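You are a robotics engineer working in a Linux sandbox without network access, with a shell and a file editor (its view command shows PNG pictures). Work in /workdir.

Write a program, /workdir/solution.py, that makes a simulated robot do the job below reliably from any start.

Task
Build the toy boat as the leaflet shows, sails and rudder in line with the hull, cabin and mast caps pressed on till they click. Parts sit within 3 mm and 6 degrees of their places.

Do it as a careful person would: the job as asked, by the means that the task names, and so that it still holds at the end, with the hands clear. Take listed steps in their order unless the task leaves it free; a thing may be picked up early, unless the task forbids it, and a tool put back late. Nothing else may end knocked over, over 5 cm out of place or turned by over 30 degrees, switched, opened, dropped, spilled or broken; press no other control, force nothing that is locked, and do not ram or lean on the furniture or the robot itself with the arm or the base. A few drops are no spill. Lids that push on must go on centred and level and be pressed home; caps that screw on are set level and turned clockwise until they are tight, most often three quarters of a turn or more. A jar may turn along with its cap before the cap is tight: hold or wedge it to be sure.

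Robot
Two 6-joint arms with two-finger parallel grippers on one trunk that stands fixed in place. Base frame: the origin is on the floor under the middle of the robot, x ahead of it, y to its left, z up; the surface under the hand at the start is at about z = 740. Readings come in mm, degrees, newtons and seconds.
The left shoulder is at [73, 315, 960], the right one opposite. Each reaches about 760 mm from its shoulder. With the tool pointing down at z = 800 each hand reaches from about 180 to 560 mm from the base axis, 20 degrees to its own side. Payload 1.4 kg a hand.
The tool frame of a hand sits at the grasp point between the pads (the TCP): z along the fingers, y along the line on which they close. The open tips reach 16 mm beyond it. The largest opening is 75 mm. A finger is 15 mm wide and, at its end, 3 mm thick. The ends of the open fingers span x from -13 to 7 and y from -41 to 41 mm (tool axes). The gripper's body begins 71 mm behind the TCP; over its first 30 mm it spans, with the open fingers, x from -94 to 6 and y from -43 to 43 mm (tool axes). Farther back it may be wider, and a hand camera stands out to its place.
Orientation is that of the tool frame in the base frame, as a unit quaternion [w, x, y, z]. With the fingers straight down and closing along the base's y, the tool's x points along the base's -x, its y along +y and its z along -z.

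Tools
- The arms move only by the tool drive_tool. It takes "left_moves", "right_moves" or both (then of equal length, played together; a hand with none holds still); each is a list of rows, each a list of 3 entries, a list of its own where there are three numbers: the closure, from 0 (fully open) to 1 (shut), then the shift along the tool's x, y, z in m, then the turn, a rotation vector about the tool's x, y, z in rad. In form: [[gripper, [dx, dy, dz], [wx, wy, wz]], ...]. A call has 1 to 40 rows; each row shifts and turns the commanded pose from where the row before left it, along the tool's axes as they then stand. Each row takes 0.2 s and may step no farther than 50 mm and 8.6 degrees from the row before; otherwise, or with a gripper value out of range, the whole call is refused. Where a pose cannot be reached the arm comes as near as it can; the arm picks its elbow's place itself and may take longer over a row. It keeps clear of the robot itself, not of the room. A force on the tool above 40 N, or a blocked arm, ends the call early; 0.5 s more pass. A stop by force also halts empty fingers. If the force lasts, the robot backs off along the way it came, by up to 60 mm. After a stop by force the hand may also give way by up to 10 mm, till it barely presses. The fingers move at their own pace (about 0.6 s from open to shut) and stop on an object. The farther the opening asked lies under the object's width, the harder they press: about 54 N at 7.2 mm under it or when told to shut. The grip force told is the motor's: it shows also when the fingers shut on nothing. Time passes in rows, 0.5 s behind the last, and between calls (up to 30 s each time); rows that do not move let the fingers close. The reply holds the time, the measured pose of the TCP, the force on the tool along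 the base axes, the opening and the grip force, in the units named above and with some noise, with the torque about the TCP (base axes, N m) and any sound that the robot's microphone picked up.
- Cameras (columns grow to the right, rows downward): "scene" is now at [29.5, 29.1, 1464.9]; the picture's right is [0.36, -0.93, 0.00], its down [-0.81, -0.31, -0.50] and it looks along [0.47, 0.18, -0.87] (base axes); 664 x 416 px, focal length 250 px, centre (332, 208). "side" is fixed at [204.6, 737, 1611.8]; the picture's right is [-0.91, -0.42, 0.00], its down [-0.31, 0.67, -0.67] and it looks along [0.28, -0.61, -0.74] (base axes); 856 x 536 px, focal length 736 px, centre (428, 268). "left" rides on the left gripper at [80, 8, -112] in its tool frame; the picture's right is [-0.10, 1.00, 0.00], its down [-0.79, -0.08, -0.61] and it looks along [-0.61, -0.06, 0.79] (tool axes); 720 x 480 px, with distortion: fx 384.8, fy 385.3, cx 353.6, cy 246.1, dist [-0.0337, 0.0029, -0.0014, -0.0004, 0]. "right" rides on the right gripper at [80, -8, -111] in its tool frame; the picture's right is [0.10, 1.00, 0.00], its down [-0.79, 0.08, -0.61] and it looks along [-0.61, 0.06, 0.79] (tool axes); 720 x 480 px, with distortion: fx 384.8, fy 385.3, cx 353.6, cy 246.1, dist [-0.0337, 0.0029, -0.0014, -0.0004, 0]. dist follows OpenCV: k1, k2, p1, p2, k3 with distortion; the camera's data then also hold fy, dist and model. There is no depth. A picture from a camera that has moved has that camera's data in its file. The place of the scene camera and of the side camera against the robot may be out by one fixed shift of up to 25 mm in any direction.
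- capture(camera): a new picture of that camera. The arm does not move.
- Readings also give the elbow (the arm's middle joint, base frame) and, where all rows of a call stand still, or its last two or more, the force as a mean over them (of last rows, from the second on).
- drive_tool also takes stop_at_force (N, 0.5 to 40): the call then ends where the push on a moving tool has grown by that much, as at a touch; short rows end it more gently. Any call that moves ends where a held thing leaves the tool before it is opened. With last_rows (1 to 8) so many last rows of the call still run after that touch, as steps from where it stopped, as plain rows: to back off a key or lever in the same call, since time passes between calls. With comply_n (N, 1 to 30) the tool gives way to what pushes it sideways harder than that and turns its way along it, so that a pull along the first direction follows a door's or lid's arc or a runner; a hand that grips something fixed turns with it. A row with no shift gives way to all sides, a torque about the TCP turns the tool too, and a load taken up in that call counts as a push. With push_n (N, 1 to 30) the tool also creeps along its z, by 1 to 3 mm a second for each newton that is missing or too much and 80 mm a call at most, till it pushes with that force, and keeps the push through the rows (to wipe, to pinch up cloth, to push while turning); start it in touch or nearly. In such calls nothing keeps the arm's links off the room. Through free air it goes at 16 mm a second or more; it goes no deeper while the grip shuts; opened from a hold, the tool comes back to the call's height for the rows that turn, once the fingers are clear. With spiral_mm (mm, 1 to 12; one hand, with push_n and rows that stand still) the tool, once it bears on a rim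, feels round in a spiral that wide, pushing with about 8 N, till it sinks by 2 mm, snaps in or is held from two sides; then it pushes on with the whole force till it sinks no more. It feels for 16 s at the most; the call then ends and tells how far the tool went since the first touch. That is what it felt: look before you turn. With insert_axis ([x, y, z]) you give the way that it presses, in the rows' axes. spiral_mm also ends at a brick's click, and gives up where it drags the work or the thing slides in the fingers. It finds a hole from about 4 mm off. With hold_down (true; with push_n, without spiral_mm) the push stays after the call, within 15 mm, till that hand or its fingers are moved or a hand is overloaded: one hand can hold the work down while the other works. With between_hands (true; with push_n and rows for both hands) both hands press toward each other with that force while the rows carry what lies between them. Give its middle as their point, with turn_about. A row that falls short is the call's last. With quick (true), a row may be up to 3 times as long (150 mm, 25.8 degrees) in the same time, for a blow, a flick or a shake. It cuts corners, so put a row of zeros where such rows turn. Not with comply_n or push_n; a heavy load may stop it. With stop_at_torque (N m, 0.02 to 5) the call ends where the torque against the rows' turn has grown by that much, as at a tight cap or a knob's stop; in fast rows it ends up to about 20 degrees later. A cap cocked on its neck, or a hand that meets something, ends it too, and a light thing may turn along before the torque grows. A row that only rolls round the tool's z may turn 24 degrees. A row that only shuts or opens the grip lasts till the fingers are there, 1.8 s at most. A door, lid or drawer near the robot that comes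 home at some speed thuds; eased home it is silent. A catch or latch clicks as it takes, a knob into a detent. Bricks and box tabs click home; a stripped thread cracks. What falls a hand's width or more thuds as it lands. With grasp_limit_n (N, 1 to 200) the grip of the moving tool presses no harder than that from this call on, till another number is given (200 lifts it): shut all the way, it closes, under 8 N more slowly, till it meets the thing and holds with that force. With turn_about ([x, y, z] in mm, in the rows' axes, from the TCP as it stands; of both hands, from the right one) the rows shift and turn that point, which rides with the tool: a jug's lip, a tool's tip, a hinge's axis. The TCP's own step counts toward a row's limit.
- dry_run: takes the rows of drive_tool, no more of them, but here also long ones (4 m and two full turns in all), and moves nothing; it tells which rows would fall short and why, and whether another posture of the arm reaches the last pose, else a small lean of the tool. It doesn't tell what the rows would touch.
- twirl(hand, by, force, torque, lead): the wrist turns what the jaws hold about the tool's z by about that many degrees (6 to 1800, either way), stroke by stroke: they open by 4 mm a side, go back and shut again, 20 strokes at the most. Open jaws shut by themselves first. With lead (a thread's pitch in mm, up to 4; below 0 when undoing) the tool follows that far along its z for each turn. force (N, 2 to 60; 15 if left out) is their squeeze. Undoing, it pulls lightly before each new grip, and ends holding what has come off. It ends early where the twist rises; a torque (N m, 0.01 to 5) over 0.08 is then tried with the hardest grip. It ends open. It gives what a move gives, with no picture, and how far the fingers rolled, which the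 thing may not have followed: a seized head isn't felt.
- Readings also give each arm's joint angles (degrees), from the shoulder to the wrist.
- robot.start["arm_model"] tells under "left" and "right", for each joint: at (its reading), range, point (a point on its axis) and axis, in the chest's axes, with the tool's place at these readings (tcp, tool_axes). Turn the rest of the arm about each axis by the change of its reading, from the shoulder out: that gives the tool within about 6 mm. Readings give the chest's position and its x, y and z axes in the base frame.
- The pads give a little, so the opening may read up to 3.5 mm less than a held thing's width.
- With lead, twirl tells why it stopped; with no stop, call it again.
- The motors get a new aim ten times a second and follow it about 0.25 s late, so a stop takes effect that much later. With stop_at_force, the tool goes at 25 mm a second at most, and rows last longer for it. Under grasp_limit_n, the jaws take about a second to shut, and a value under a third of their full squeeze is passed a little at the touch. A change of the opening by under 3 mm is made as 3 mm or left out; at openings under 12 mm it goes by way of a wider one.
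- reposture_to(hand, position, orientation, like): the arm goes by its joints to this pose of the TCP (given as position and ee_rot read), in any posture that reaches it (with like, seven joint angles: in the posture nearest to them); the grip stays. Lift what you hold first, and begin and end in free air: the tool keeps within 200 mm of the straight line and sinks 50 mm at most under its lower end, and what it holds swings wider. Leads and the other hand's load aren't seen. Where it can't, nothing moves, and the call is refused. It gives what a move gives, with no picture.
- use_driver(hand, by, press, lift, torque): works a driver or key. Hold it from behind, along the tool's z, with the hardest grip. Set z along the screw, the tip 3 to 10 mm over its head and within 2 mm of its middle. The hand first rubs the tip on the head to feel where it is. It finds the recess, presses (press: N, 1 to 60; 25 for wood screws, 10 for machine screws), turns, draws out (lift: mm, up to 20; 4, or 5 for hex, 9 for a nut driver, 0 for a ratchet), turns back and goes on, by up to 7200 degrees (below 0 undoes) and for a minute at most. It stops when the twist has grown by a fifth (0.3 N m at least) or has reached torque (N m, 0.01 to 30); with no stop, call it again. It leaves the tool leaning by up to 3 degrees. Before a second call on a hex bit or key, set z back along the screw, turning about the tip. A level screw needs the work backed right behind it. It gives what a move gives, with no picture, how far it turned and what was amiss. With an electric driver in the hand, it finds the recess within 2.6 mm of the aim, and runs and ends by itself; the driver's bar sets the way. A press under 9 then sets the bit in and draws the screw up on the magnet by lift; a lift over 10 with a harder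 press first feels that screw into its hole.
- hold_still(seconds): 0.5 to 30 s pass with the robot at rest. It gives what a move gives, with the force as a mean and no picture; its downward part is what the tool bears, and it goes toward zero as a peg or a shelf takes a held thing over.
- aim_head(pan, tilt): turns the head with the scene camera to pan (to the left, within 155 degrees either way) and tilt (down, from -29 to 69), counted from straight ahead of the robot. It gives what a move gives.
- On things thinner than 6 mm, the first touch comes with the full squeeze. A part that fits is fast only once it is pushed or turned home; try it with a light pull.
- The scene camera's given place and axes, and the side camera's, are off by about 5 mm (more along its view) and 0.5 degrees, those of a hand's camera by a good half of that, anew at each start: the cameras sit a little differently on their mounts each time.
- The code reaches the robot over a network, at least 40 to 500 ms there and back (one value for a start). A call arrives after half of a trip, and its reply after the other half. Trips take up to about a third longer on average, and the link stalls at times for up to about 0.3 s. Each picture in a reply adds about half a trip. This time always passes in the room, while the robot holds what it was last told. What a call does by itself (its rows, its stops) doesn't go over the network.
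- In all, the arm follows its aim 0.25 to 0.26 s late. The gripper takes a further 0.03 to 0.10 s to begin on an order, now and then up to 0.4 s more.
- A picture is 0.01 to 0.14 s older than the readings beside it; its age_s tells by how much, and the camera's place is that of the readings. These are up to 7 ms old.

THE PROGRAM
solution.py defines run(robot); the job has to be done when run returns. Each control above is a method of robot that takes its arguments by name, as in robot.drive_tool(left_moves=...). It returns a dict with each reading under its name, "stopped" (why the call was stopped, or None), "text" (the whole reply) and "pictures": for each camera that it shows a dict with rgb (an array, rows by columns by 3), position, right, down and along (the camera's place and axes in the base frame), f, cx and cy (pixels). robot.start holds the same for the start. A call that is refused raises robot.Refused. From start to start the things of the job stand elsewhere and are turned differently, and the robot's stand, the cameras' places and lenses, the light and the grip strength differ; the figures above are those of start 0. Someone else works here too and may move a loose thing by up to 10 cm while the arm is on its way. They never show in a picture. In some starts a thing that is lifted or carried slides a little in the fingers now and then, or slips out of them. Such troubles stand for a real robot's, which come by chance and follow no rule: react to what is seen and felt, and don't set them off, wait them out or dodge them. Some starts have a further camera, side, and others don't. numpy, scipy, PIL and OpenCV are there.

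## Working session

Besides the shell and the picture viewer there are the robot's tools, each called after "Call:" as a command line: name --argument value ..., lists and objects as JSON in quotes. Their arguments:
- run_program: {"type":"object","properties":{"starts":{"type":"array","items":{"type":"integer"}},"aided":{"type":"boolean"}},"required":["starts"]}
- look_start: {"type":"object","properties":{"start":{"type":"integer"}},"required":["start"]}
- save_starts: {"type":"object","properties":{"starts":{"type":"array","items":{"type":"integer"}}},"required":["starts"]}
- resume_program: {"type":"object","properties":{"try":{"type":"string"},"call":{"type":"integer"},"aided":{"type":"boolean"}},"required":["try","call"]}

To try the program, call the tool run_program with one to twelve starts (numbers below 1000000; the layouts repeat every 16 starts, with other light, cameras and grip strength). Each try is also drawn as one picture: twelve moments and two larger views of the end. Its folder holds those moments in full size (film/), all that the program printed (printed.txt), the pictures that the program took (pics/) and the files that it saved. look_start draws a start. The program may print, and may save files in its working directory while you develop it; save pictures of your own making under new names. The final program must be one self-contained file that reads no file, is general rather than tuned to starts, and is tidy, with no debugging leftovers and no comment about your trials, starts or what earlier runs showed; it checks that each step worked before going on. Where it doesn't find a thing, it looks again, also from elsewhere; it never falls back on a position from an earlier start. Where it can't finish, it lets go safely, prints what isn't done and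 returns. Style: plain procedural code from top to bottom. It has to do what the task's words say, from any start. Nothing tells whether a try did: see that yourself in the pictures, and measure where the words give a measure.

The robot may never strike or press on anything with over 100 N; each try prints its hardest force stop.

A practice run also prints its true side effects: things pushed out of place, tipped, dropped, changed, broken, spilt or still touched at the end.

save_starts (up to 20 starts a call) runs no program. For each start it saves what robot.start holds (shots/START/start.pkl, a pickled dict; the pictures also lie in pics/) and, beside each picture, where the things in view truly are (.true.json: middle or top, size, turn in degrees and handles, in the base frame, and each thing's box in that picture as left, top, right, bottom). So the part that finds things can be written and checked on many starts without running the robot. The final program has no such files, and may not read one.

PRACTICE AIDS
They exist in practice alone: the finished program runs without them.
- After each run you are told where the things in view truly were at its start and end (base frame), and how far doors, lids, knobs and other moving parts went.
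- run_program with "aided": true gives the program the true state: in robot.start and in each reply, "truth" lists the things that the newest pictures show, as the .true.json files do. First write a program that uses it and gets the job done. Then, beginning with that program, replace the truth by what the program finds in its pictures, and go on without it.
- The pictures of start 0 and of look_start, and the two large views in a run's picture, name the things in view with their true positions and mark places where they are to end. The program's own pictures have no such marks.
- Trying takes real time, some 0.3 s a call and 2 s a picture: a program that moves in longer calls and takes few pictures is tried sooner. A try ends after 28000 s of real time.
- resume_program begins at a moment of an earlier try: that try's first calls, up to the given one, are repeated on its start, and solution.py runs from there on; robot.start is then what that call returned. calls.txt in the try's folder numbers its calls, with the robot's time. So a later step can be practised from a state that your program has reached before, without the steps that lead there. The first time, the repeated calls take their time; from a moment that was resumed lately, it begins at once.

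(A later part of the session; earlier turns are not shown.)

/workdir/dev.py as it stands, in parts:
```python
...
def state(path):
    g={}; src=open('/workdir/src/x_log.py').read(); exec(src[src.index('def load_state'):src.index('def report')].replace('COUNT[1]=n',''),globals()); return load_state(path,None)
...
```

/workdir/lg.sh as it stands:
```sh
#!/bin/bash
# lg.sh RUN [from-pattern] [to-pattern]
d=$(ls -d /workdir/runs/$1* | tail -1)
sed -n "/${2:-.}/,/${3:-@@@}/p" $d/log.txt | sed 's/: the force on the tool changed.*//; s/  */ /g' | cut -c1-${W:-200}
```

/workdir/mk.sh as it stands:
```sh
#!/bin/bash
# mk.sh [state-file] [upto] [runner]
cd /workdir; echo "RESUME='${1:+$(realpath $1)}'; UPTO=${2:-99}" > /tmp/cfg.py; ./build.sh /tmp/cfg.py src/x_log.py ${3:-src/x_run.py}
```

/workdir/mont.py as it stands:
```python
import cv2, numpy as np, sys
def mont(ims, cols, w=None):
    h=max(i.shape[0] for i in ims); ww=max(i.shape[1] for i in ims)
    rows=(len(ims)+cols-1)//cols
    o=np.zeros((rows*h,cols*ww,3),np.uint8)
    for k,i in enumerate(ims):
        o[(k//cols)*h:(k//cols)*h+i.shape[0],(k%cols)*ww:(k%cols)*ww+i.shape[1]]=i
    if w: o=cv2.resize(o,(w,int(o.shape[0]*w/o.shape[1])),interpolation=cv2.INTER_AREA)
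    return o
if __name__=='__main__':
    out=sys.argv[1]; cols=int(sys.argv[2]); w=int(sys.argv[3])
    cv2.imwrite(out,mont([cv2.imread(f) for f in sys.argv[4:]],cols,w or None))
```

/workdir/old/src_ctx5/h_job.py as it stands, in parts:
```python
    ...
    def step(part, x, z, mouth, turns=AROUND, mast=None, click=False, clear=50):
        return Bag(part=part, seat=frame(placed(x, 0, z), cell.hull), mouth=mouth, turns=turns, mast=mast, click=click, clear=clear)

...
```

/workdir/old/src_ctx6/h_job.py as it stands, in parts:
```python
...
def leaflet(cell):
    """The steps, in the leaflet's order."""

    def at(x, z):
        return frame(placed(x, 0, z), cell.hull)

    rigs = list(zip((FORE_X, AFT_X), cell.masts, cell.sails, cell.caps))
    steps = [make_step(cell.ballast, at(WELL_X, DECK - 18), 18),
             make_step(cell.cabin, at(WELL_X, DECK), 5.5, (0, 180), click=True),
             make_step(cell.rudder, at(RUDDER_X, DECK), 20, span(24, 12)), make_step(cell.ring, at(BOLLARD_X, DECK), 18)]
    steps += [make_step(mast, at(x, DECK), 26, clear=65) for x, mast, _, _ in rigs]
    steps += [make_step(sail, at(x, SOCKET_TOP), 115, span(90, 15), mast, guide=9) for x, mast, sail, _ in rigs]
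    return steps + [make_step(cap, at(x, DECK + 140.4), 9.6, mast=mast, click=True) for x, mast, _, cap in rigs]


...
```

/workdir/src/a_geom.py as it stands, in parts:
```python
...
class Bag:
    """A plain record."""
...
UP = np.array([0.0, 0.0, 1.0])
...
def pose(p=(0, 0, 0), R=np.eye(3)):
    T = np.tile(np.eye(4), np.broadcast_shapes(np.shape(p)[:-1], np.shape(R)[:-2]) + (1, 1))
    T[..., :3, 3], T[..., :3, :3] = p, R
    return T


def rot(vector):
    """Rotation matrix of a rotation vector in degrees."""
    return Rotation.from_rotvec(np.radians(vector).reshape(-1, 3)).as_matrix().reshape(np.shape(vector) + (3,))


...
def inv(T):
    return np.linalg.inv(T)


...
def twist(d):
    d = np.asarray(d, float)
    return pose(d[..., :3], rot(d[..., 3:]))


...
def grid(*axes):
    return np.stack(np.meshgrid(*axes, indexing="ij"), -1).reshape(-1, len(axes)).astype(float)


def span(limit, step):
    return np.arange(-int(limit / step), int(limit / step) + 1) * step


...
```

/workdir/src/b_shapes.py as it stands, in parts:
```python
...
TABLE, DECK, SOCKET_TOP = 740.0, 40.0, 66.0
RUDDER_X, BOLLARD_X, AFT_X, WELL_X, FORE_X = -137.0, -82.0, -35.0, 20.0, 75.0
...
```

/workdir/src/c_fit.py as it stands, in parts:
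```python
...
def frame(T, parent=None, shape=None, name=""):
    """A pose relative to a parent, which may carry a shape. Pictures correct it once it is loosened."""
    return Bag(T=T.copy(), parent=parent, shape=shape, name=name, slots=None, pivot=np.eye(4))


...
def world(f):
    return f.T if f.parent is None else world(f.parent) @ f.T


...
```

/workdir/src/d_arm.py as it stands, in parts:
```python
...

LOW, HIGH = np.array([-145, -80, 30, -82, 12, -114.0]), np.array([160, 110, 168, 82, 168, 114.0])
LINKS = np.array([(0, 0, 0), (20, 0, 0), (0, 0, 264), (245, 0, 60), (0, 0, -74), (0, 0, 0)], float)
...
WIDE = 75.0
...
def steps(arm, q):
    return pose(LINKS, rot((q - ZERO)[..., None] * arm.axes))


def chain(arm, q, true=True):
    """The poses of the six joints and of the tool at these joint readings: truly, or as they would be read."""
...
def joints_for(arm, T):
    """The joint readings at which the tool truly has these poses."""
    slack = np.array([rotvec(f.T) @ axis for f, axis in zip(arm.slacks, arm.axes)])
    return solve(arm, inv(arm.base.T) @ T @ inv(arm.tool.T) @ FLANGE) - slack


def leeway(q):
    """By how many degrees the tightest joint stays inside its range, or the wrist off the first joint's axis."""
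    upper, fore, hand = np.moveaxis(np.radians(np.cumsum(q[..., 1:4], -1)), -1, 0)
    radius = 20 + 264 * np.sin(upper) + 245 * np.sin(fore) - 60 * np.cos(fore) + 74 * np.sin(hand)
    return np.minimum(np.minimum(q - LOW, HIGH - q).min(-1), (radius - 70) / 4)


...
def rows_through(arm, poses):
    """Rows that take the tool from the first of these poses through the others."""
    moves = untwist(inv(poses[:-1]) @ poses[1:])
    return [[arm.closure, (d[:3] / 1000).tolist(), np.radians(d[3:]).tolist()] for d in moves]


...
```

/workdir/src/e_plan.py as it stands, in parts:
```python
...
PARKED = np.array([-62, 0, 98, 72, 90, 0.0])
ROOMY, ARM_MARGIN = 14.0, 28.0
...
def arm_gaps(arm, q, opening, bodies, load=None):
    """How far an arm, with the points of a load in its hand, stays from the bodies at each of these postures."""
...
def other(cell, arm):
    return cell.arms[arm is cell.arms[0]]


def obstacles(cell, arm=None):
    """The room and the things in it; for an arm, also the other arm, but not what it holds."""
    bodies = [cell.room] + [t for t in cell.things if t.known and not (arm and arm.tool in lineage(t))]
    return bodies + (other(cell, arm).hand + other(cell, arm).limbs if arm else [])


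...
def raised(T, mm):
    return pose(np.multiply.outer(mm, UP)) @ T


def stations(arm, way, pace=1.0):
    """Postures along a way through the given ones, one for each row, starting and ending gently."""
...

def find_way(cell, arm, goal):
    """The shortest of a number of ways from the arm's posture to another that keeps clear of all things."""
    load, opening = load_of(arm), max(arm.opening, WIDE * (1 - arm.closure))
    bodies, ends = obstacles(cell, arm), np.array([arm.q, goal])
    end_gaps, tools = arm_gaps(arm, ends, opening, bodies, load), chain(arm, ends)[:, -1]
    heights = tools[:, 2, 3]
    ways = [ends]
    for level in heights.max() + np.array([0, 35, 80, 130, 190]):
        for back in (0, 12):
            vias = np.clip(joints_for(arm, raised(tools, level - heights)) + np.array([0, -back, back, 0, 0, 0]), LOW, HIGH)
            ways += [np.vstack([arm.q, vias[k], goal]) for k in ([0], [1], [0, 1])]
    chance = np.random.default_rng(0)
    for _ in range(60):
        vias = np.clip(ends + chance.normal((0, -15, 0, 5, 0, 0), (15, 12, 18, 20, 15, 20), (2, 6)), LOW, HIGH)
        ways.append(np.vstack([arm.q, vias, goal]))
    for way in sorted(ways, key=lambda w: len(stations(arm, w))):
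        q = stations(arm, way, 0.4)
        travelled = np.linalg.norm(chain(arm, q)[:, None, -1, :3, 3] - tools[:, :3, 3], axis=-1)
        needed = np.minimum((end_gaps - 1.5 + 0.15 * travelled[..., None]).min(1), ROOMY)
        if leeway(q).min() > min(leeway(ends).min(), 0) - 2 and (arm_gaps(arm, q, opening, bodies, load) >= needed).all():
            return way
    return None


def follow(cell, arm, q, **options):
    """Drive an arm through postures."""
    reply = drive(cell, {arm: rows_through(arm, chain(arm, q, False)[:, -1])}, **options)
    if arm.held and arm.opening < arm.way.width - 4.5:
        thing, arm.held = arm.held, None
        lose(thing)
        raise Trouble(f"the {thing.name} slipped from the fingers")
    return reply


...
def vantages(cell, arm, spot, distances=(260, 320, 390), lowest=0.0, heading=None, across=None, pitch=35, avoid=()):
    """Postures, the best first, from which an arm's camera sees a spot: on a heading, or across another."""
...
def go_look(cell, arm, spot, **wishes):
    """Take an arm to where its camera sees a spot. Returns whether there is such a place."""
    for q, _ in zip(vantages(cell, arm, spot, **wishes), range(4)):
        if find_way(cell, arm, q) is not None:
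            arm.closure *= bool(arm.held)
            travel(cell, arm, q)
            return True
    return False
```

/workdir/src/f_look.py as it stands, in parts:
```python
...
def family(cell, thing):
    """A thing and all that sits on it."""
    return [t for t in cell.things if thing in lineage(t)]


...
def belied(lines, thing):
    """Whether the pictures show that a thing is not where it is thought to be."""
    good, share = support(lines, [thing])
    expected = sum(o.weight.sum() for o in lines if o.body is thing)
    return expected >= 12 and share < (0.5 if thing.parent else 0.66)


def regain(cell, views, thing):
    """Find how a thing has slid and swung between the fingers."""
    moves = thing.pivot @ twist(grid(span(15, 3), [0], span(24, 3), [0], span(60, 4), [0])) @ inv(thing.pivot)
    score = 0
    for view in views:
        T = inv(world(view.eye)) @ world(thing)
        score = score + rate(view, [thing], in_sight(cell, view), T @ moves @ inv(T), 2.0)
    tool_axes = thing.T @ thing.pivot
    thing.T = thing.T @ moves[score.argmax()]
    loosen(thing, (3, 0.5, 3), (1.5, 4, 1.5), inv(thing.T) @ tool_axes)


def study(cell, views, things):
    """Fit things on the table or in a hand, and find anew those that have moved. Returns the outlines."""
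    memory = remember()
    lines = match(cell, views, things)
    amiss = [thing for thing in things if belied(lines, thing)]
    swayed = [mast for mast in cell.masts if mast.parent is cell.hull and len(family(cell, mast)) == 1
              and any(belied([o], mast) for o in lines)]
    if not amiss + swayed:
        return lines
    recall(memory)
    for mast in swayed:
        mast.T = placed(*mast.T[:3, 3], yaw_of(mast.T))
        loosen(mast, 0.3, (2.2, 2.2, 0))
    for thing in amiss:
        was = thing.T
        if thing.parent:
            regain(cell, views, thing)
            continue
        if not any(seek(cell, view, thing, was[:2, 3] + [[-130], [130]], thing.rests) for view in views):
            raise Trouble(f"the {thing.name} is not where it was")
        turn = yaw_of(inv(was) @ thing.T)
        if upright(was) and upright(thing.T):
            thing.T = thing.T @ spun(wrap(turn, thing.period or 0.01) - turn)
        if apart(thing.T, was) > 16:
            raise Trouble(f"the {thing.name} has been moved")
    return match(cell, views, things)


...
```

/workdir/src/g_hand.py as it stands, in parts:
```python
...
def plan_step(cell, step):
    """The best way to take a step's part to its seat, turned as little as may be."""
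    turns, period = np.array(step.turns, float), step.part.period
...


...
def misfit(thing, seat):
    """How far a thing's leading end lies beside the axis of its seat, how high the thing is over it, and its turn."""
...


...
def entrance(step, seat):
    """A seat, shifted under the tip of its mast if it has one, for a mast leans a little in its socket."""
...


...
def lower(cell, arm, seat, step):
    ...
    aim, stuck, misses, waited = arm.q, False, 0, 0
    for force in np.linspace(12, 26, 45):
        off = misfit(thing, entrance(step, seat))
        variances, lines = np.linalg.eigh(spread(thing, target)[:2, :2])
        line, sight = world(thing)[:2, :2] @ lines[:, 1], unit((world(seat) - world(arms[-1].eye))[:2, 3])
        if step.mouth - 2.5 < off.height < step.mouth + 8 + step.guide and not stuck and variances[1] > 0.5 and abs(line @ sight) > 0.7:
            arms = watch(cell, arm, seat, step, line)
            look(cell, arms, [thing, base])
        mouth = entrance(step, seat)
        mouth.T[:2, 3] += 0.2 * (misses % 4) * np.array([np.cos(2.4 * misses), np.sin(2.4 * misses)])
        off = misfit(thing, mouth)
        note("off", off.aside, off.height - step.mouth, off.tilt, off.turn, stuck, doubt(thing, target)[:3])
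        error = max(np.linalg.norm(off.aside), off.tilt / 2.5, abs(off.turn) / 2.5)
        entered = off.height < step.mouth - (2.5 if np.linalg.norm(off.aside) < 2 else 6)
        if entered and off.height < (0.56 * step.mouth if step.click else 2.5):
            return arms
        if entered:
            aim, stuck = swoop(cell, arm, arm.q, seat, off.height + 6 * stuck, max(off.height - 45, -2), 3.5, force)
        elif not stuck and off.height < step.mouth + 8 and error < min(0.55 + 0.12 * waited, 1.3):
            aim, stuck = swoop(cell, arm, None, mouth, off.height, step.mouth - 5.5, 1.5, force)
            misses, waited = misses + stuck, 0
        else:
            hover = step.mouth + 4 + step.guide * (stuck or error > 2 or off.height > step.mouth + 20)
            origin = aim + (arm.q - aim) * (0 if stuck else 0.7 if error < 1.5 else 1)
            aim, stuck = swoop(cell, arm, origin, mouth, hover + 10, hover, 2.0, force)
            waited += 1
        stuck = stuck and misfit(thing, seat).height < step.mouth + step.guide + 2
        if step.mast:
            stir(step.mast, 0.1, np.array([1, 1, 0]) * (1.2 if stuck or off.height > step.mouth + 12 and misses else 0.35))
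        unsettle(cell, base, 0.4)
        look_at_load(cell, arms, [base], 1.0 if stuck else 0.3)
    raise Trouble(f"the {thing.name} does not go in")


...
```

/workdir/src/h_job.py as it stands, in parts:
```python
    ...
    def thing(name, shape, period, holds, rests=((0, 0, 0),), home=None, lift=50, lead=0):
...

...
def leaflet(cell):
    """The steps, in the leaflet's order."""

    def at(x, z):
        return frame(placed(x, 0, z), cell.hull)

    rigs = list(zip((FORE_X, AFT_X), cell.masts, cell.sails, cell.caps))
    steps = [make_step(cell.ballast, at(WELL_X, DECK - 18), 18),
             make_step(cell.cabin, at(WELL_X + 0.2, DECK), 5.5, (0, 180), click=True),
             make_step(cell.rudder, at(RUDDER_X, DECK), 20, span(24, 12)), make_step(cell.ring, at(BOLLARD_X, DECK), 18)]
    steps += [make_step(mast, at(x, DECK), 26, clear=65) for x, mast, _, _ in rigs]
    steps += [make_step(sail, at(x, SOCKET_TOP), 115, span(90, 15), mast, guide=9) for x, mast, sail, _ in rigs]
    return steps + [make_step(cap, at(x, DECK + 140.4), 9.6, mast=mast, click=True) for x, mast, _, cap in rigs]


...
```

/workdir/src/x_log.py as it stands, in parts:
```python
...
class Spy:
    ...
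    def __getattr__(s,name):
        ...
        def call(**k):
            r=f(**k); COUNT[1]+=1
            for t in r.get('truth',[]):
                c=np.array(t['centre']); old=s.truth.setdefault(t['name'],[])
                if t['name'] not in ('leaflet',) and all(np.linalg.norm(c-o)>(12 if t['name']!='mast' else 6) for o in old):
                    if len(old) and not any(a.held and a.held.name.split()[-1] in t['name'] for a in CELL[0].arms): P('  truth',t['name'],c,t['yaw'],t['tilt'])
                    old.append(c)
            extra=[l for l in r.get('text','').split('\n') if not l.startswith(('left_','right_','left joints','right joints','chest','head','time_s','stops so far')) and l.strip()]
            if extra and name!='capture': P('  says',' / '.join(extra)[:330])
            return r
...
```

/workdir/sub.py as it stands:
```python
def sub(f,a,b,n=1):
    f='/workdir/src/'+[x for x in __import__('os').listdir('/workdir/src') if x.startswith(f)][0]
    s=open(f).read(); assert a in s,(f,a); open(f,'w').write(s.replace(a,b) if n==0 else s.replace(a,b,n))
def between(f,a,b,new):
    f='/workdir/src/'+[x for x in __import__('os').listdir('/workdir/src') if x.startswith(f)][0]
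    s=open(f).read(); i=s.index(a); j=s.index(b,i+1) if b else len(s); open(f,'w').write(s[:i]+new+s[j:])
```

```bash
cd /workdir && export OPENBLAS_NUM_THREADS=1 && ls runs/028_start100/*trouble* && cat > t_way.py <<'E'
from dev import *
for p,an in (('runs/028_start105/state_0266_trouble.pkl',0),('runs/028_start100/state_0665_trouble.pkl',1)):
    cell=state(p); arm=cell.arms[an]
    bodies=obstacles(cell,arm)
    g=arm_gaps(arm,arm.q[None],max(arm.opening,WIDE*(1-arm.closure)),bodies)[0]
    print(p,arm.q,arm.opening,arm.closure,leeway(arm.q),world(arm.tool)[:3,3]); print([(b.name,round(x)) for b,x in zip(bodies+[Bag(name='table')],g) if x<40])
    print(other(cell,arm).q, world(other(cell,arm).tool)[:3,3])
    if an==0:
        plan=plan_step(cell,cell.steps[5]); goal=joints_for(arm,raised(world(cell.masts[1])@plan.tool,50))
        g=arm_gaps(arm,goal[None],max(arm.opening,WIDE*(1-arm.closure)),bodies)[0]; print('goal',goal,[(b.name,round(x)) for b,x in zip(bodies+[Bag(name='table')],g) if x<40])
    else: goal=PARKED
    print(find_way(cell,arm,goal))
    for h in range(0,100,10):
        q=joints_for(arm,raised(world(arm.tool),h)); g=arm_gaps(arm,q[None],arm.opening,bodies)[0]
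        print(h,round(leeway(q)),[(b.name,round(x)) for b,x in zip(bodies+[Bag(name='table')],g) if x<25])
E
python t_way.py; ./lg.sh 028_start100 'state cap' | tail -42 | cut -c1-170 | head -24
```

```text
runs/028_start100/state_0069_trouble.pkl
runs/028_start100/state_0577_trouble.pkl
runs/028_start100/state_0665_trouble.pkl
runs/028_start105/state_0266_trouble.pkl [51.98 23.24 84.48 43.01 86.01 -9.4 ] 22.0 0.6306666666666667 38.9907968036524 [325.71 -64.96 952.05]
[('room', 12), ('mast', 13)]
[-62.1    1.2   97.74  70.9   89.05  -0.54] [ 188.24 -537.68  996.26]
goal [ -8.52   0.5  118.25  45.7   81.18 -32.49] [('mast', 9), ('white sail', 34)]
None
0 39 [('room', 12), ('mast', 11)]
10 37 [('room', 10), ('mast', 18)]
20 35 [('room', 9)]
30 32 [('room', 9)]
40 30 [('room', 10)]
50 28 [('room', 11)]
60 25 [('room', 12)]
70 23 [('room', 12)]
80 20 [('room', 12)]
90 18 [('room', 11)]
runs/028_start100/state_0665_trouble.pkl [57.76 15.37 91.25 33.32 89.22 -2.29] 29.8 0.0 48.678463798194095 [301.32  93.56 987.74]
[('room', 4), ('palm', 36)]
[  2.92 -42.32 128.52  72.63  60.83 -54.72] [ 197.32  244.69 1002.63]
[[ 57.76  15.37  91.25  33.32  89.22  -2.29]
 [-62.     0.    98.    72.    90.     0.  ]]
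0 49 [('room', 4)]
10 46 [('room', 4)]
20 44 [('room', 3)]
30 42 [('room', 3)]
40 40 [('room', 4)]
50 37 [('room', 5)]
60 35 [('room', 5)]
70 32 [('room', 4)]
80 30 [('room', 6)]
90 27 [('room', 5)]
[652 1185] pressed [ 0. 0.6 1.3 3.6 -0.1 0.1] [-0.1 -1.9 -6. ] [ 0.2 0.2 -0.1] -0.8 [1.5 0.7 7.5] None
[653 1187] pressed [ 0.1 1. 1.2 4.8 -0.1 0.2] [ 1. -1.9 -6.7] [-0.1 0.4 0. ] -1.5 [1. 1.3 9.7] None
[654 1189] pressed [0.3 1.1 1.5 5.7 0.1 0.3] [ 0.4 -0.8 -7.8] [-0. 0.2 -0.2] -2.6 [ 0.1 1.9 11.5] None
[655 1191] pressed [0.4 1.3 1.7 6.9 0.2 0.5] [ 0.2 -0.6 -9.1] [ 0.1 0.4 -0. ] -3.9 [-1.6 -1.9 12.3] None
[656 1193] says heard: snap
[656 1193] pressed [0.4 1.2 2.4 7.8 0.2 0.5] [ -1.3 -2.8 -10. ] [ 0.1 0.7 -0.2] -4.8 [ 0.1 -1.9 15.2] None
[657 1195] pressed [0.2 0.7 1.4 4.7 0.1 0.3] [-0.6 -1.1 -7.3] [ 0.2 0.5 -0.3] -2.1 [-0.4 0.3 7.8] None
[658 1197] pressed [0.1 0.4 0.8 2.8 0.1 0.2] [ 0. -2. -6.1] [ 0.4 0.8 -0.4] -0.9 [0.6 1. 5. ] None
[659 1199] pressed [0.1 0.3 0.5 1.7 0. 0.1] [ 0.2 -2.2 -5.4] [ 0.3 0.7 -0.3] -0.2 [1.7 2.5 2.3] None
[664 1203] look v173 hull 3/1.00 mast_cap 58/1.00 white_sail 122/0.98 rudder 29/1.00 || hull 48/1.00 cabin 13/0.87 mast_cap 24/1.00 mast_cap 28/0.90 mast 1/0.50 mast 2/1.
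[664 1203] seen on mast cap mast 86.0 0.97
[664 1203] result mast cap [-3.7 -1.8] 0.2 1.8 0.0 True
[664 1203] == state cap
[665 1207] TROUBLE the right arm has no free way
[665 1207] == state trouble
[669 1214] look v174 hull 111/0.87 cabin 37/0.84 life_ring 30/1.00 mast_cap 21/1.00 mast_cap 28/1.00 mast 1/0.50 red_sail 90/0.88 white_sail 123/0.95 rudder 26/0.96 || hu
[669 1214] review ballast (0.0, 0.0) 0.0
[669 1214] review cabin (np.float64(84.5), np.float64(0.8492462311557789)) 0.0
[669 1214] review rudder (np.float64(51.0), np.float64(0.9444444444444444)) -0.4
[669 1214] review life ring (np.float64(47.0), np.float64(0.9791666666666666)) 0.0
[669 1214] review mast (np.float64(1.0), np.float64(0.3333333333333333)) 0.0
[669 1214] review mast (np.float64(1.0), np.float64(1.0)) 0.0
[669 1214] review red sail (np.float64(207.0), np.float64(0.915929203539823)) 0.2
[669 1214] review white sail (np.float64(205.0), np.float64(0.8836206896551724)) -0.0
```

```bash
cd /workdir && cp -r src old/src_ctx9 && python - <<'E'
from sub import *
sub('d_',"np.array([-145, -80, 30,","np.array([-145, -38, 30,")
between('e_',"    for way in sorted(ways, key","def follow",'''    ways.sort(key=lambda way: len(stations(arm, way)))
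    for ease, way in ((mm * np.eye(len(bodies) + 1)[0], way) for mm in (0, 5) for way in ways):
        q = stations(arm, way, 0.4)
        travelled = np.linalg.norm(chain(arm, q)[:, None, -1, :3, 3] - tools[:, :3, 3], axis=-1)
        needed = np.minimum((end_gaps - 1.5 + 0.15 * travelled[..., None]).min(1), ROOMY) - ease
        if leeway(q).min() > min(leeway(ends).min(), 0) - 2 and (arm_gaps(arm, q, opening, bodies, load) >= needed).all():
            if not meets_body(cell, arm, q):
                return way
    return None


''')
sub('e_','''def find_way(cell, arm, goal):''','''def meets_body(cell, arm, q):
    """Whether the robot would stop an arm short of these postures, to keep it off its own body."""
    rows = rows_through(arm, chain(arm, q[np.linspace(0, len(q) - 1, 41).astype(int)], False)[:, -1])
    return "would meet" in cell.robot.dry_run(**{arm.name + "_moves": rows})["text"]


def find_way(cell, arm, goal):''')
sub('e_','''    for q, _ in zip(vantages(cell, arm, spot, **wishes), range(4)):
        if find_way(cell, arm, q) is not None:
            arm.closure *= bool(arm.held)
''','''    arm.closure *= bool(arm.held)
    for q, _ in zip(vantages(cell, arm, spot, **wishes), range(4)):
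        if find_way(cell, arm, q) is not None:
''')
sub('f_','''    moves = thing.pivot @ twist(grid(span(15, 3), [0], span(24, 3), [0], span(60, 4), [0])) @ inv(thing.pivot)
    score = 0
''','''    slides = grid(span(15, 3), [0], span(24, 3), [0], span(60, 4), [0])
    moves, score = thing.pivot @ twist(slides) @ inv(thing.pivot), -0.003 * np.linalg.norm(slides * (1, 1, 1, 0, 0.3, 0), axis=1)
''')
between('f_',"    amiss = [thing for thing in things if belied","    if not amiss + swayed",'''    amiss = [thing for thing in things if (belied_once if thing.parent else belied)(lines, thing)]
    swayed = [mast for mast in cell.masts if mast.parent is cell.hull and belied_once(lines, family(cell, mast)[-1])]
''')
sub('f_','''def regain(cell''','''def belied_once(lines, thing):
    """Whether any one of the pictures shows so."""
    return any(belied([o], thing) for o in lines)


def regain(cell''')
sub('g_','''        mouth = entrance(step, seat)
        mouth.T[:2, 3] += 0.2 * (misses % 4) * np.array([np.cos(2.4 * misses), np.sin(2.4 * misses)])
        off = misfit(thing, mouth)
''','''        if not stuck:
            at_rest = entrance(step, seat)
        mouth = frame(pose(rot(137.5 * misses * UP)[0] * 0.2 * (misses % 7)), at_rest)
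        off, was_stuck = misfit(thing, entrance(step, seat) if stuck else mouth), stuck
''')
sub('g_',"error < min(0.55 + 0.12 * waited, 1.3)","error < min(0.7 + 0.12 * waited, 1.3)")
sub('g_',"(1.2 if stuck or off.height > step.mouth + 12 and misses else 0.35)","(1.5 if stuck or was_stuck else 0.35)")
sub('h_',"at(WELL_X + 0.2, DECK)","at(WELL_X, DECK)")
E
grep -n "pivot" src/f_look.py; ./mk.sh runs/028_start107/state_0588_cap.pkl 11
```

```text
178:    moves, score = thing.pivot @ twist(slides) @ inv(thing.pivot), -0.003 * np.linalg.norm(slides * (1, 1, 1, 0, 0.3, 0), axis=1)
182:    tool_axes = thing.T @ thing.pivot
```

Call:
resume_program --try "028_start107" --call 588 --aided true

```text
start 107: the program ran to its end; ended at 1059 s after 55 calls; force stops 0; side effects: none; picture: runs/031_start107/film.png
truly, at the start (base frame, mm): boat hull middle [333.0, 219.0, 773.0], turned -98.0 degrees; ballast weight middle [460.0, 44.0, 756.0], turned -54.0 degrees; life ring middle [563.0, 70.0, 747.0], turned -76.0 degrees; rudder middle [556.0, 530.0, 769.0], turned 123.0 degrees; mast middle [408.0, 575.0, 827.0], turned -57.0 degrees; white sail middle [462.0, 584.0, 831.0], turned -57.0 degrees; mast middle [440.0, 525.0, 827.0], turned -57.0 degrees; red sail middle [504.0, 611.0, 831.0], turned -57.0 degrees; boat cabin middle [587.0, -86.0, 751.0], turned 81.0 degrees; mast cap middle [501.0, 161.0, 750.0], turned -44.0 degrees; mast cap middle [430.0, -38.0, 750.0], turned -164.0 degrees; rigging block middle [472.0, 563.0, 777.0], turned -57.0 degrees
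truly, at the end (base frame, mm): boat hull middle [311.0, 44.0, 773.0], turned -89.0 degrees; ballast weight middle [311.0, 23.0, 779.0], turned -97.0 degrees; life ring middle [311.0, 125.0, 788.0], turned -106.0 degrees; rudder middle [310.0, 189.0, 771.0], turned -89.0 degrees; mast middle [312.0, 82.0, 855.0], turned -125.0 degrees; white sail middle [312.0, 123.0, 858.0], turned -90.0 degrees; mast middle [312.0, -29.0, 855.0], turned -137.0 degrees; red sail middle [311.0, 13.0, 858.0], turned -89.0 degrees; boat cabin middle [312.0, 24.0, 791.0], turned 91.0 degrees; mast cap middle [313.0, 85.0, 930.0], turned -23.0 degrees; mast cap middle [311.0, -25.0, 930.0], turned 150.0 degrees
DONE 13 643
```

```bash
cd /workdir && ./lg.sh 031_start107 | cut -c1-170 | grep -v pressed | head -40; ./mk.sh runs/028_start105/state_0442_cap.pkl 11
```

```text
[588 699] plan mast cap left 0.9 [ 0. -20. 0.] -30.1 [ 0. 0. 12.5]
[589 700] truth mast [312. -29. 855.] -136.0 2
[589 700] truth mast cap [311. -26. 930.] 150.0 2
[589 700] says every row is in reach
[591 702] says every row is in reach
[593 705] look v001 mast_cap 52/1.00
[595 706] look v002 mast_cap 57/1.00
[597 708] at grip mast cap [ 0.4 1.1 0.8 -0.1 0.2 0.1]
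[598 708] gripped 16.8 18
[600 711] look v003 mast_cap 30/0.81
[600 711] in hand [-1.5 -0. 0.3] 19.0 0.2
[601 712] says every row is in reach
[603 715] says every row is in reach
[604 715] says every row is in reach
[607 723] look v004 mast_cap 36/0.92 hull 97/0.99 cabin 91/0.95 mast_cap 40/0.98 mast 20/0.80 red_sail 143/0.91 white_sail 110/0.89 || mast_cap 17/1.00 hull 25/0.96 life_
[607 723] in hand [-0.5 -0. -1. ] 21.2 0.1
[607 723] off [ 1.2 -2.1] 22.7 1.9 0.0 False [0.7 0.4 0.5]
[611 729] look v005 mast_cap 27/0.73 hull 112/0.99 cabin 105/0.96 mast_cap 45/0.98 mast 15/0.88 red_sail 154/0.93 white_sail 151/0.97 || mast_cap 14/1.00 hull 25/0.96 lif
[611 729] off [-1.8 -1.6] 5.1 0.2 0.0 False [0.6 0.4 0.5]
[615 735] look v006 mast_cap 29/0.74 hull 104/0.94 cabin 106/0.96 mast_cap 44/1.00 mast 17/0.94 red_sail 155/0.91 white_sail 154/0.99 || mast_cap 12/1.00 hull 25/0.96 lif
[615 735] off [-0.3 -1.1] 4.4 0.8 0.0 False [0.6 0.3 0.5]
[619 741] look v007 mast_cap 28/0.72 hull 108/0.96 cabin 106/0.96 mast_cap 45/1.00 mast 19/0.95 red_sail 158/0.93 white_sail 153/0.99 || mast_cap 11/1.00 hull 26/1.00 lif
[619 741] off [ 0.8 -0. ] 4.2 0.7 0.0 False [0.5 0.3 0.4]
[622 748] look v008 mast_cap 29/0.76 hull 119/0.98 cabin 108/0.96 mast_cap 47/0.98 mast 1/1.00 mast 1/1.00 red_sail 162/0.92 white_sail 160/0.97 || mast_cap 11/0.92 hull 
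[622 748] off [0.7 0.1] -5.4 1.1 0.0 False [0.5 0.3 0.4]
[630 767] says heard: snap
[635 774] look v009 hull 100/0.97 cabin 86/0.93 mast_cap 38/1.00 mast_cap 44/1.00 red_sail 138/0.94 white_sail 115/0.99 || hull 24/0.92 life_ring 12/1.00 mast_cap 40/0.95
[635 774] seen on mast cap mast 71.0 1.00
[635 774] result mast cap [-5.1 1.5] 0.1 2.3 0.0 True
[635 774] == state cap
[636 774] says every row is in reach
[637 775] says every row is in reach
[639 776] says every row is in reach
[640 776] says every row is in reach
[643 780] look v010 hull 134/0.87 cabin 67/0.91 life_ring 35/0.95 mast_cap 28/1.00 mast_cap 31/1.00 red_sail 115/0.93 white_sail 127/0.93 rudder 13/0.93 || hull 121/0.94 
[643 780] review ballast (0.0, 0.0) 0.0
[643 780] review cabin (np.float64(110.0), np.float64(0.9322033898305084)) -0.1
[643 780] review rudder (np.float64(31.0), np.float64(0.96875)) 0.3
[643 780] review life ring (np.float64(51.0), np.float64(0.9622641509433962)) 0.0
[643 780] review mast (np.float64(1.0), np.float64(1.0)) 0.0
```

Call:
resume_program --try "028_start105" --call 442 --aided true

```text
start 105: the program ran to its end; ended at 1449 s after 757 calls; force stops 0; side effects: none; picture: runs/032_start105/film.png
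truly, at the start (base frame, mm): boat hull middle [532.0, -50.0, 773.0], turned -91.0 degrees; ballast weight middle [416.0, 111.0, 756.0], turned -176.0 degrees; life ring middle [584.0, -238.0, 747.0], turned -174.0 degrees; rudder middle [404.0, 186.0, 769.0], turned 57.0 degrees; mast middle [384.0, 340.0, 827.0], turned -123.0 degrees; white sail middle [414.0, 294.0, 831.0], turned -123.0 degrees; mast middle [351.0, 289.0, 827.0], turned -123.0 degrees; red sail middle [456.0, 266.0, 831.0], turned -123.0 degrees; boat cabin middle [501.0, -297.0, 751.0], turned -170.0 degrees; mast cap middle [670.0, 18.0, 750.0], turned -179.0 degrees; mast cap middle [315.0, 50.0, 750.0], turned 161.0 degrees; rigging block middle [399.0, 276.0, 777.0], turned -123.0 degrees
truly, at the end (base frame, mm): boat hull middle [311.0, -26.0, 773.0], turned -92.0 degrees; ballast weight middle [310.0, -46.0, 779.0], turned 154.0 degrees; life ring middle [313.0, 57.0, 788.0], turned 123.0 degrees; rudder middle [316.0, 119.0, 771.0], turned -92.0 degrees; mast middle [311.0, 11.0, 855.0], turned -147.0 degrees; white sail middle [313.0, 54.0, 859.0], turned -93.0 degrees; mast middle [308.0, -99.0, 855.0], turned -151.0 degrees; red sail middle [309.0, -57.0, 858.0], turned -92.0 degrees; boat cabin middle [310.0, -46.0, 791.0], turned -93.0 degrees; mast cap middle [311.0, 14.0, 930.0], turned -125.0 degrees; mast cap middle [308.0, -96.0, 930.0], turned 107.0 degrees; rigging block middle [382.0, 278.0, 777.0], turned -112.0 degrees
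TROUBLE 631 the mast cap does not go in
TROUBLE 805 the mast cap does not go in
TROUBLE 971 the hull is not where it was
TROUBLE 1172 the white sail is not where it was
DONE 13 1199
```

```bash
cd /workdir && sed -i "s/'stops so far'))/'stops so far','every row'))/" src/x_log.py; ./lg.sh 032_start105 | grep -v 'every row' | cut -c1-220 | head -40; ./lg.sh 032_start105 'TROUBLE the hull' | grep -v 'every row' | grep -v '\] off' | grep -v 'look v'| cut -c1-150 | head -60
```

```text
[442 456] plan mast cap right 2.7 [ 0. -52. 0.] 59.5 [ 0. 0. 12.5]
[443 457] truth mast [334. -69. 855.] 160.0 2
[443 457] truth mast cap [333. -67. 930.] 58.0 2
[447 461] look v001 mast_cap 26/0.42
[447 462] seek mast cap 0.70 47 0.82 [679.9 20.7 740. ] 0
[447 462] seek mast cap 0.84 27 0.54 [693.3 27.1 749. ] -161
[447 462] seek mast cap 0.67 38 0.54 [674.8 17.9 760.1] -169
[447 462] look v002 mast_cap 47/0.81
[450 464] look v003 mast_cap 43/0.69
[455 466] at grip mast cap [-4.1 -0.2 -0.8 -0.2 -0.5 -0.1]
[456 467] gripped 16.6 18
[458 469] look v004 mast_cap 37/0.73
[458 469] in hand [ 3.6 0.3 -0.2] 51.7 0.0
[465 479] look v005 mast_cap 53/0.98 mast_cap 23/0.96 mast 31/0.86 red_sail 6/0.67 white_sail 96/0.99 || mast_cap 1/0.06 hull 81/0.98 cabin 29/0.91 mast_cap 7/1.00 mast 12/0.86 red_sail 51/0.82 white_
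[465 480] look v006 mast_cap 50/0.86 mast_cap 23/0.96 mast 29/0.81 red_sail 6/0.67 white_sail 96/0.99 || mast_cap 9/0.90 hull 82/0.99 cabin 29/0.88 mast_cap 7/1.00 mast 11/0.79 red_sail 49/0.84 white_
[465 480] in hand [ 9.2 -0. -10.3] 66.1 0.2
[465 480] off [-15.6 -5.2] 25.6 15.0 0.0 False [0.9 0.4 0.4]
[469 485] look v007 mast_cap 49/0.84 mast 44/0.96 red_sail 153/0.94 white_sail 175/0.93 || mast_cap 7/0.78 hull 81/0.96 cabin 28/0.88 mast 12/0.92 red_sail 28/0.72 white_sail 68/0.75
[469 485] off [-3.6 -0.3] 4.3 0.8 0.0 False [0.8 0.3 0.3]
[473 490] look v008 mast_cap 45/0.78 mast 44/0.96 red_sail 154/0.83 white_sail 174/0.90 || mast_cap 12/1.00 hull 82/0.98 cabin 27/0.85 mast 7/0.70 red_sail 24/0.67 white_sail 67/0.74
[473 490] off [-0.6 0.6] 2.6 0.3 0.0 False [0.6 0.3 0.3]
[476 495] look v009 mast_cap 45/0.78 mast 40/0.91 red_sail 149/0.72 white_sail 181/0.86 || mast_cap 9/0.82 hull 78/0.96 cabin 27/0.82 mast 6/0.60 red_sail 30/0.73 white_sail 63/0.74
[476 495] off [0.8 0.7] 0.6 0.9 0.0 False [0.8 0.3 0.3]
[480 501] look v010 mast_cap 49/0.84 mast 40/0.98 red_sail 141/0.71 white_sail 176/0.89 || mast_cap 12/1.00 hull 78/0.96 cabin 26/0.84 mast 6/0.67 red_sail 20/0.57 white_sail 66/0.75
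[480 501] off [-2. 0.6] 0.5 0.9 0.0 False [0.7 0.3 0.3]
[484 506] look v011 mast_cap 50/0.86 mast 45/0.94 red_sail 124/0.66 white_sail 168/0.88 || mast_cap 7/0.88 hull 82/0.98 cabin 27/0.87 mast 10/0.91 red_sail 24/0.57 white_sail 66/0.73
[484 506] off [-0.4 -0.4] 3.0 0.4 0.0 False [0.8 0.3 0.3]
[487 511] look v012 mast_cap 48/0.83 mast 39/0.91 red_sail 133/0.63 white_sail 186/0.88 || mast_cap 9/0.75 hull 77/0.96 cabin 29/0.88 mast 7/0.70 red_sail 36/0.75 white_sail 65/0.75
[487 511] off [ 1.9 -0.4] 1.0 1.0 0.0 False [0.7 0.3 0.3]
[491 518] look v013 mast_cap 48/0.83 mast 39/0.95 red_sail 131/0.64 white_sail 192/0.91 || mast_cap 9/0.82 hull 78/0.96 cabin 29/0.91 mast 7/0.78 red_sail 30/0.70 white_sail 64/0.74
[491 518] off [-1.3 -0.2] 0.6 0.9 0.0 False [0.8 0.3 0.3]
[495 524] look v014 mast_cap 50/0.86 mast 41/0.95 red_sail 127/0.63 white_sail 191/0.91 || mast_cap 9/0.90 hull 79/0.96 cabin 27/0.85 mast 7/0.88 red_sail 27/0.68 white_sail 59/0.69
[495 524] off [-1.2 -0.3] 0.9 1.3 0.0 False [0.7 0.3 0.3]
[499 530] look v015 mast_cap 47/0.81 mast 39/0.95 red_sail 128/0.64 white_sail 186/0.89 || mast_cap 8/1.00 hull 78/0.96 cabin 27/0.87 mast 8/0.80 red_sail 25/0.68 white_sail 66/0.75
[499 530] off [-1.7 -0.1] 1.4 0.5 0.0 False [0.8 0.3 0.3]
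[503 534] look v016 mast_cap 48/0.83 mast 45/0.92 red_sail 117/0.65 white_sail 178/0.89 || mast_cap 9/0.82 hull 80/0.99 cabin 30/0.91 mast 11/0.92 red_sail 36/0.77 white_sail 65/0.73
[503 534] off [ 1.1 -0.3] 5.0 0.1 0.0 False [0.8 0.3 0.3]
[506 539] look v017 mast_cap 49/0.84 mast 39/0.91 red_sail 131/1.00 white_sail 193/0.89 || mast_cap 10/0.83 hull 75/0.95 cabin 27/0.82 mast 6/0.75 red_sail 38/0.78 white_sail 62/0.72
[506 539] off [ 3.3 -0.4] 1.7 1.8 0.0 False [0.8 0.3 0.3]
[510 545] look v018 mast_cap 46/0.79 mast 37/0.93 red_sail 127/0.63 white_sail 193/0.91 || mast_cap 9/0.90 hull 76/0.96 cabin 27/0.82 mast 5/0.62 red_sail 34/0.74 white_sail 63/0.72
[971 1376] TROUBLE the hull is not where it was
[971 1376] == state trouble
[973 1401] truth boat hull [310. -26. 773.] -92.0 0
[973 1401] truth ballast weight [310. -46. 779.] 154.0 0
[973 1401] truth life ring [313. 56. 788.] 124.0 0
[973 1401] truth rudder [315. 118. 771.] -92.0 3
[973 1401] truth mast [314. 10. 855.] -170.0 2
[973 1401] truth white sail [337. 45. 858.] -124.0 3
[973 1401] truth mast [ 310. -102. 855.] 120.0 2
[973 1401] truth red sail [ 352. -104. 858.] 177.0 3
[973 1401] truth boat cabin [310. -46. 791.] -92.0 0
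[973 1401] travel right 2 [-62. 0. 98. 72. 90. 0.] [ 4.7 -0.1 -12.8 8.4 12.1 1.9] None
[985 1448] seek hull 0.29 211 0.55 [304.7 -28.5 740. ] -92
[989 1473] seek hull 0.40 288 0.66 [307.3 -29.4 740. ] -92
[995 1503] seek hull 0.47 331 0.67 [304.3 -28.1 740. ] -92
[1001 1521] seek hull 0.59 375 0.63 [305. -31. 740.] -92
[1001 1522] plan mast cap right 1.2 [ 0.4 -70.9 -0.5] 57.6 [ 0. 0. 12.5]
[1002 1524] in hand [ 7.7 0. -10. ] 69.6 0.4
[1009 1537] in hand [ 9.9 -0.1 -12.9] 59.2 0.5
[1113 1735] pressed [0. 0.1 0.2 1.7 0.1 0. ] [-0.2 -5.4 -7.4] [0.1 0.4 0.2] -2.6 [-1.6 -0.9 2.2] None
[1114 1737] pressed [0.5 0.7 0.1 2.9 0.5 0.2] [-1.5 -3.5 -8.1] [-0.3 0.5 -0.1] -3.3 [ 0.8 -0.1 3.7] None
[1115 1738] pressed [0.7 1.2 0.2 3.9 0.9 0.4] [-0.4 -1.5 -9.1] [ 0.1 0.2 -0.2] -4.3 [ 0.5 -0.6 7.3] None
[1116 1740] pressed [0.7 1.5 0.3 5.4 0.9 0.6] [ -0.4 -0.7 -10.1] [ 0. 0.4 -0.1] -5.3 [0.7 0.2 9. ] None
[1117 1742] pressed [0.6 1.7 0.6 6.7 0.9 0.7] [ 0.5 -1.1 -11.2] [0.1 0.5 0. ] -6.4 [ 0.4 1.2 11.5] None
[1118 1744] pressed [0.7 1.8 1.1 7.7 0.9 0.8] [ -0.6 -1.1 -12.6] [ 0.1 0.2 -0. ] -7.7 [ 0.3 -0.5 12.5] None
[1119 1746] pressed [0.7 2. 1.3 9.2 0.9 0.8] [ -0.5 -0.6 -13.4] [0.1 0.7 0.1] -8.5 [-0.7 -1.2 14.7] None
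[1120 1747] pressed [ 0.7 2. 1.9 10.1 0.9 0.8] [ -1.7 -0.8 -14.5] [-0. 0.5 0.1] -9.7 [-0.3 -1.6 16.1] None
[1121 1749] pressed [ 0.5 2.2 2.2 11.3 0.8 0.7] [ -3.6 -3.1 -18.3] [0.1 0.9 0.1] -13.5 [ 0.9 -0.2 16.3] None
[1122 1751] pressed [ 0.3 2.8 2.4 11.9 0.6 0.6] [ -2.2 -3.8 -21. ] [0. 1.2 0.3] -16.1 [-1. -0.2 20.5] None
[1123 1753] says heard: snap
[1123 1753] pressed [ 0.4 3.2 2.9 12.1 0.7 0.5] [ -1.2 -2.3 -22.8] [-0.2 0.6 0.2] -18.0 [-1.7 -1.4 21.8] None
[1124 1755] pressed [0.3 2. 1.9 7.7 0.4 0.3] [ 0.3 1.1 -14.3] [-0.1 -0.3 -0.1] -9.5 [ 0.5 0.9 13.6] None
[1125 1757] pressed [0.2 1.2 1.1 4.6 0.3 0.2] [ 1.5 -0.5 -11.1] [ 0. -0.2 -0. ] -6.3 [-0.3 1.9 5.6] None
[1126 1759] pressed [0.1 0.7 0.7 2.8 0.2 0.1] [ 1.2 -3.1 -9.4] [-0.1 0. 0. ] -4.6 [ 0.4 1.4 -0.7] None
[1131 1763] seen on mast cap mast 69.0 0.78
[1131 1763] result mast cap [-3.8 2.8] 0.8 2.1 0.0 True
[1131 1763] == state cap
[1139 1770] review ballast (0.0, 0.0) 0.0
[1139 1770] review cabin (np.float64(99.5), np.float64(0.8844444444444445)) -0.5
[1139 1770] review rudder (np.float64(58.0), np.float64(0.8656716417910447)) 1.6
[1139 1770] review life ring (np.float64(50.0), np.float64(0.7352941176470589)) 0.0
[1139 1770] review mast (0.0, 0.0) 0.0
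[1139 1770] review mast (np.float64(0.0), np.float64(0.0)) 0.0
[1139 1770] review red sail (np.float64(54.0), np.float64(0.23275862068965517)) -8.3
[1145 1775] seen on red sail mast 135.0 0.98
[1145 1775] result red sail [-0.3 0.2] -0.2 2.3 -89.8 True
[1145 1776] adjust red sail right 2.2 -89.8 0.0
[1154 1783] at grip red sail [-0.2 -0.7 -0.3 0.2 -0.1 0.1]
[1155 1785] gripped 15.4 16.2
[1156 1786] turn -90.1
[1158 1803] turn -0.4
[1161 1807] seen on red sail mast 56.0 0.93
[1161 1807] result red sail [-1.1 -0.1] 0.0 1.5 -0.3 False
[1161 1807] review white sail (np.float64(92.0), np.float64(0.4423076923076923)) -12.6
[1167 1814] seen on white sail mast 69.0 0.93
[1167 1814] result white sail [-0.6 -0.3] 0.1 2.7 -144.0 True
[1167 1815] adjust white sail right 4.2 -144.0 -0.0
[1172 1821] TROUBLE the white sail is not where it was
[1172 1821] == state trouble
[1178 1828] seen on white sail mast 70.0 0.93
```

```bash
cd /workdir && cat show.py; python show.py 032_start105 2 v002_0 v003_0 v004_0 v006_0 v006_1 v009_1
```

```text
import sys,cv2,numpy as np
# show.py run cols name[:x0,y0,x1,y1] ...
from mont import mont
import glob
d=sorted(glob.glob('/workdir/runs/'+sys.argv[1]+'*'))[-1]; cols=int(sys.argv[2]); ims=[]
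W=1560//cols
for a in sys.argv[3:]:
    n,*b=a.split(':'); im=cv2.imread(f'{d}/{n}.jpg') if n[0]=='v' else cv2.imread(glob.glob(f'{d}/{n}*')[0])
    if b: x0,y0,x1,y1=map(int,b[0].split(',')); im=im[y0:y1,x0:x1]
    k=min(W/im.shape[1],W*.75/im.shape[0]); im=cv2.resize(im,None,fx=k,fy=k,interpolation=cv2.INTER_AREA if k<1 else cv2.INTER_CUBIC)
    cv2.putText(im,n,(5,18),0,.6,(0,255,255),2); ims.append(im)
cv2.imwrite('/workdir/view/a.png',mont(ims,cols))
```

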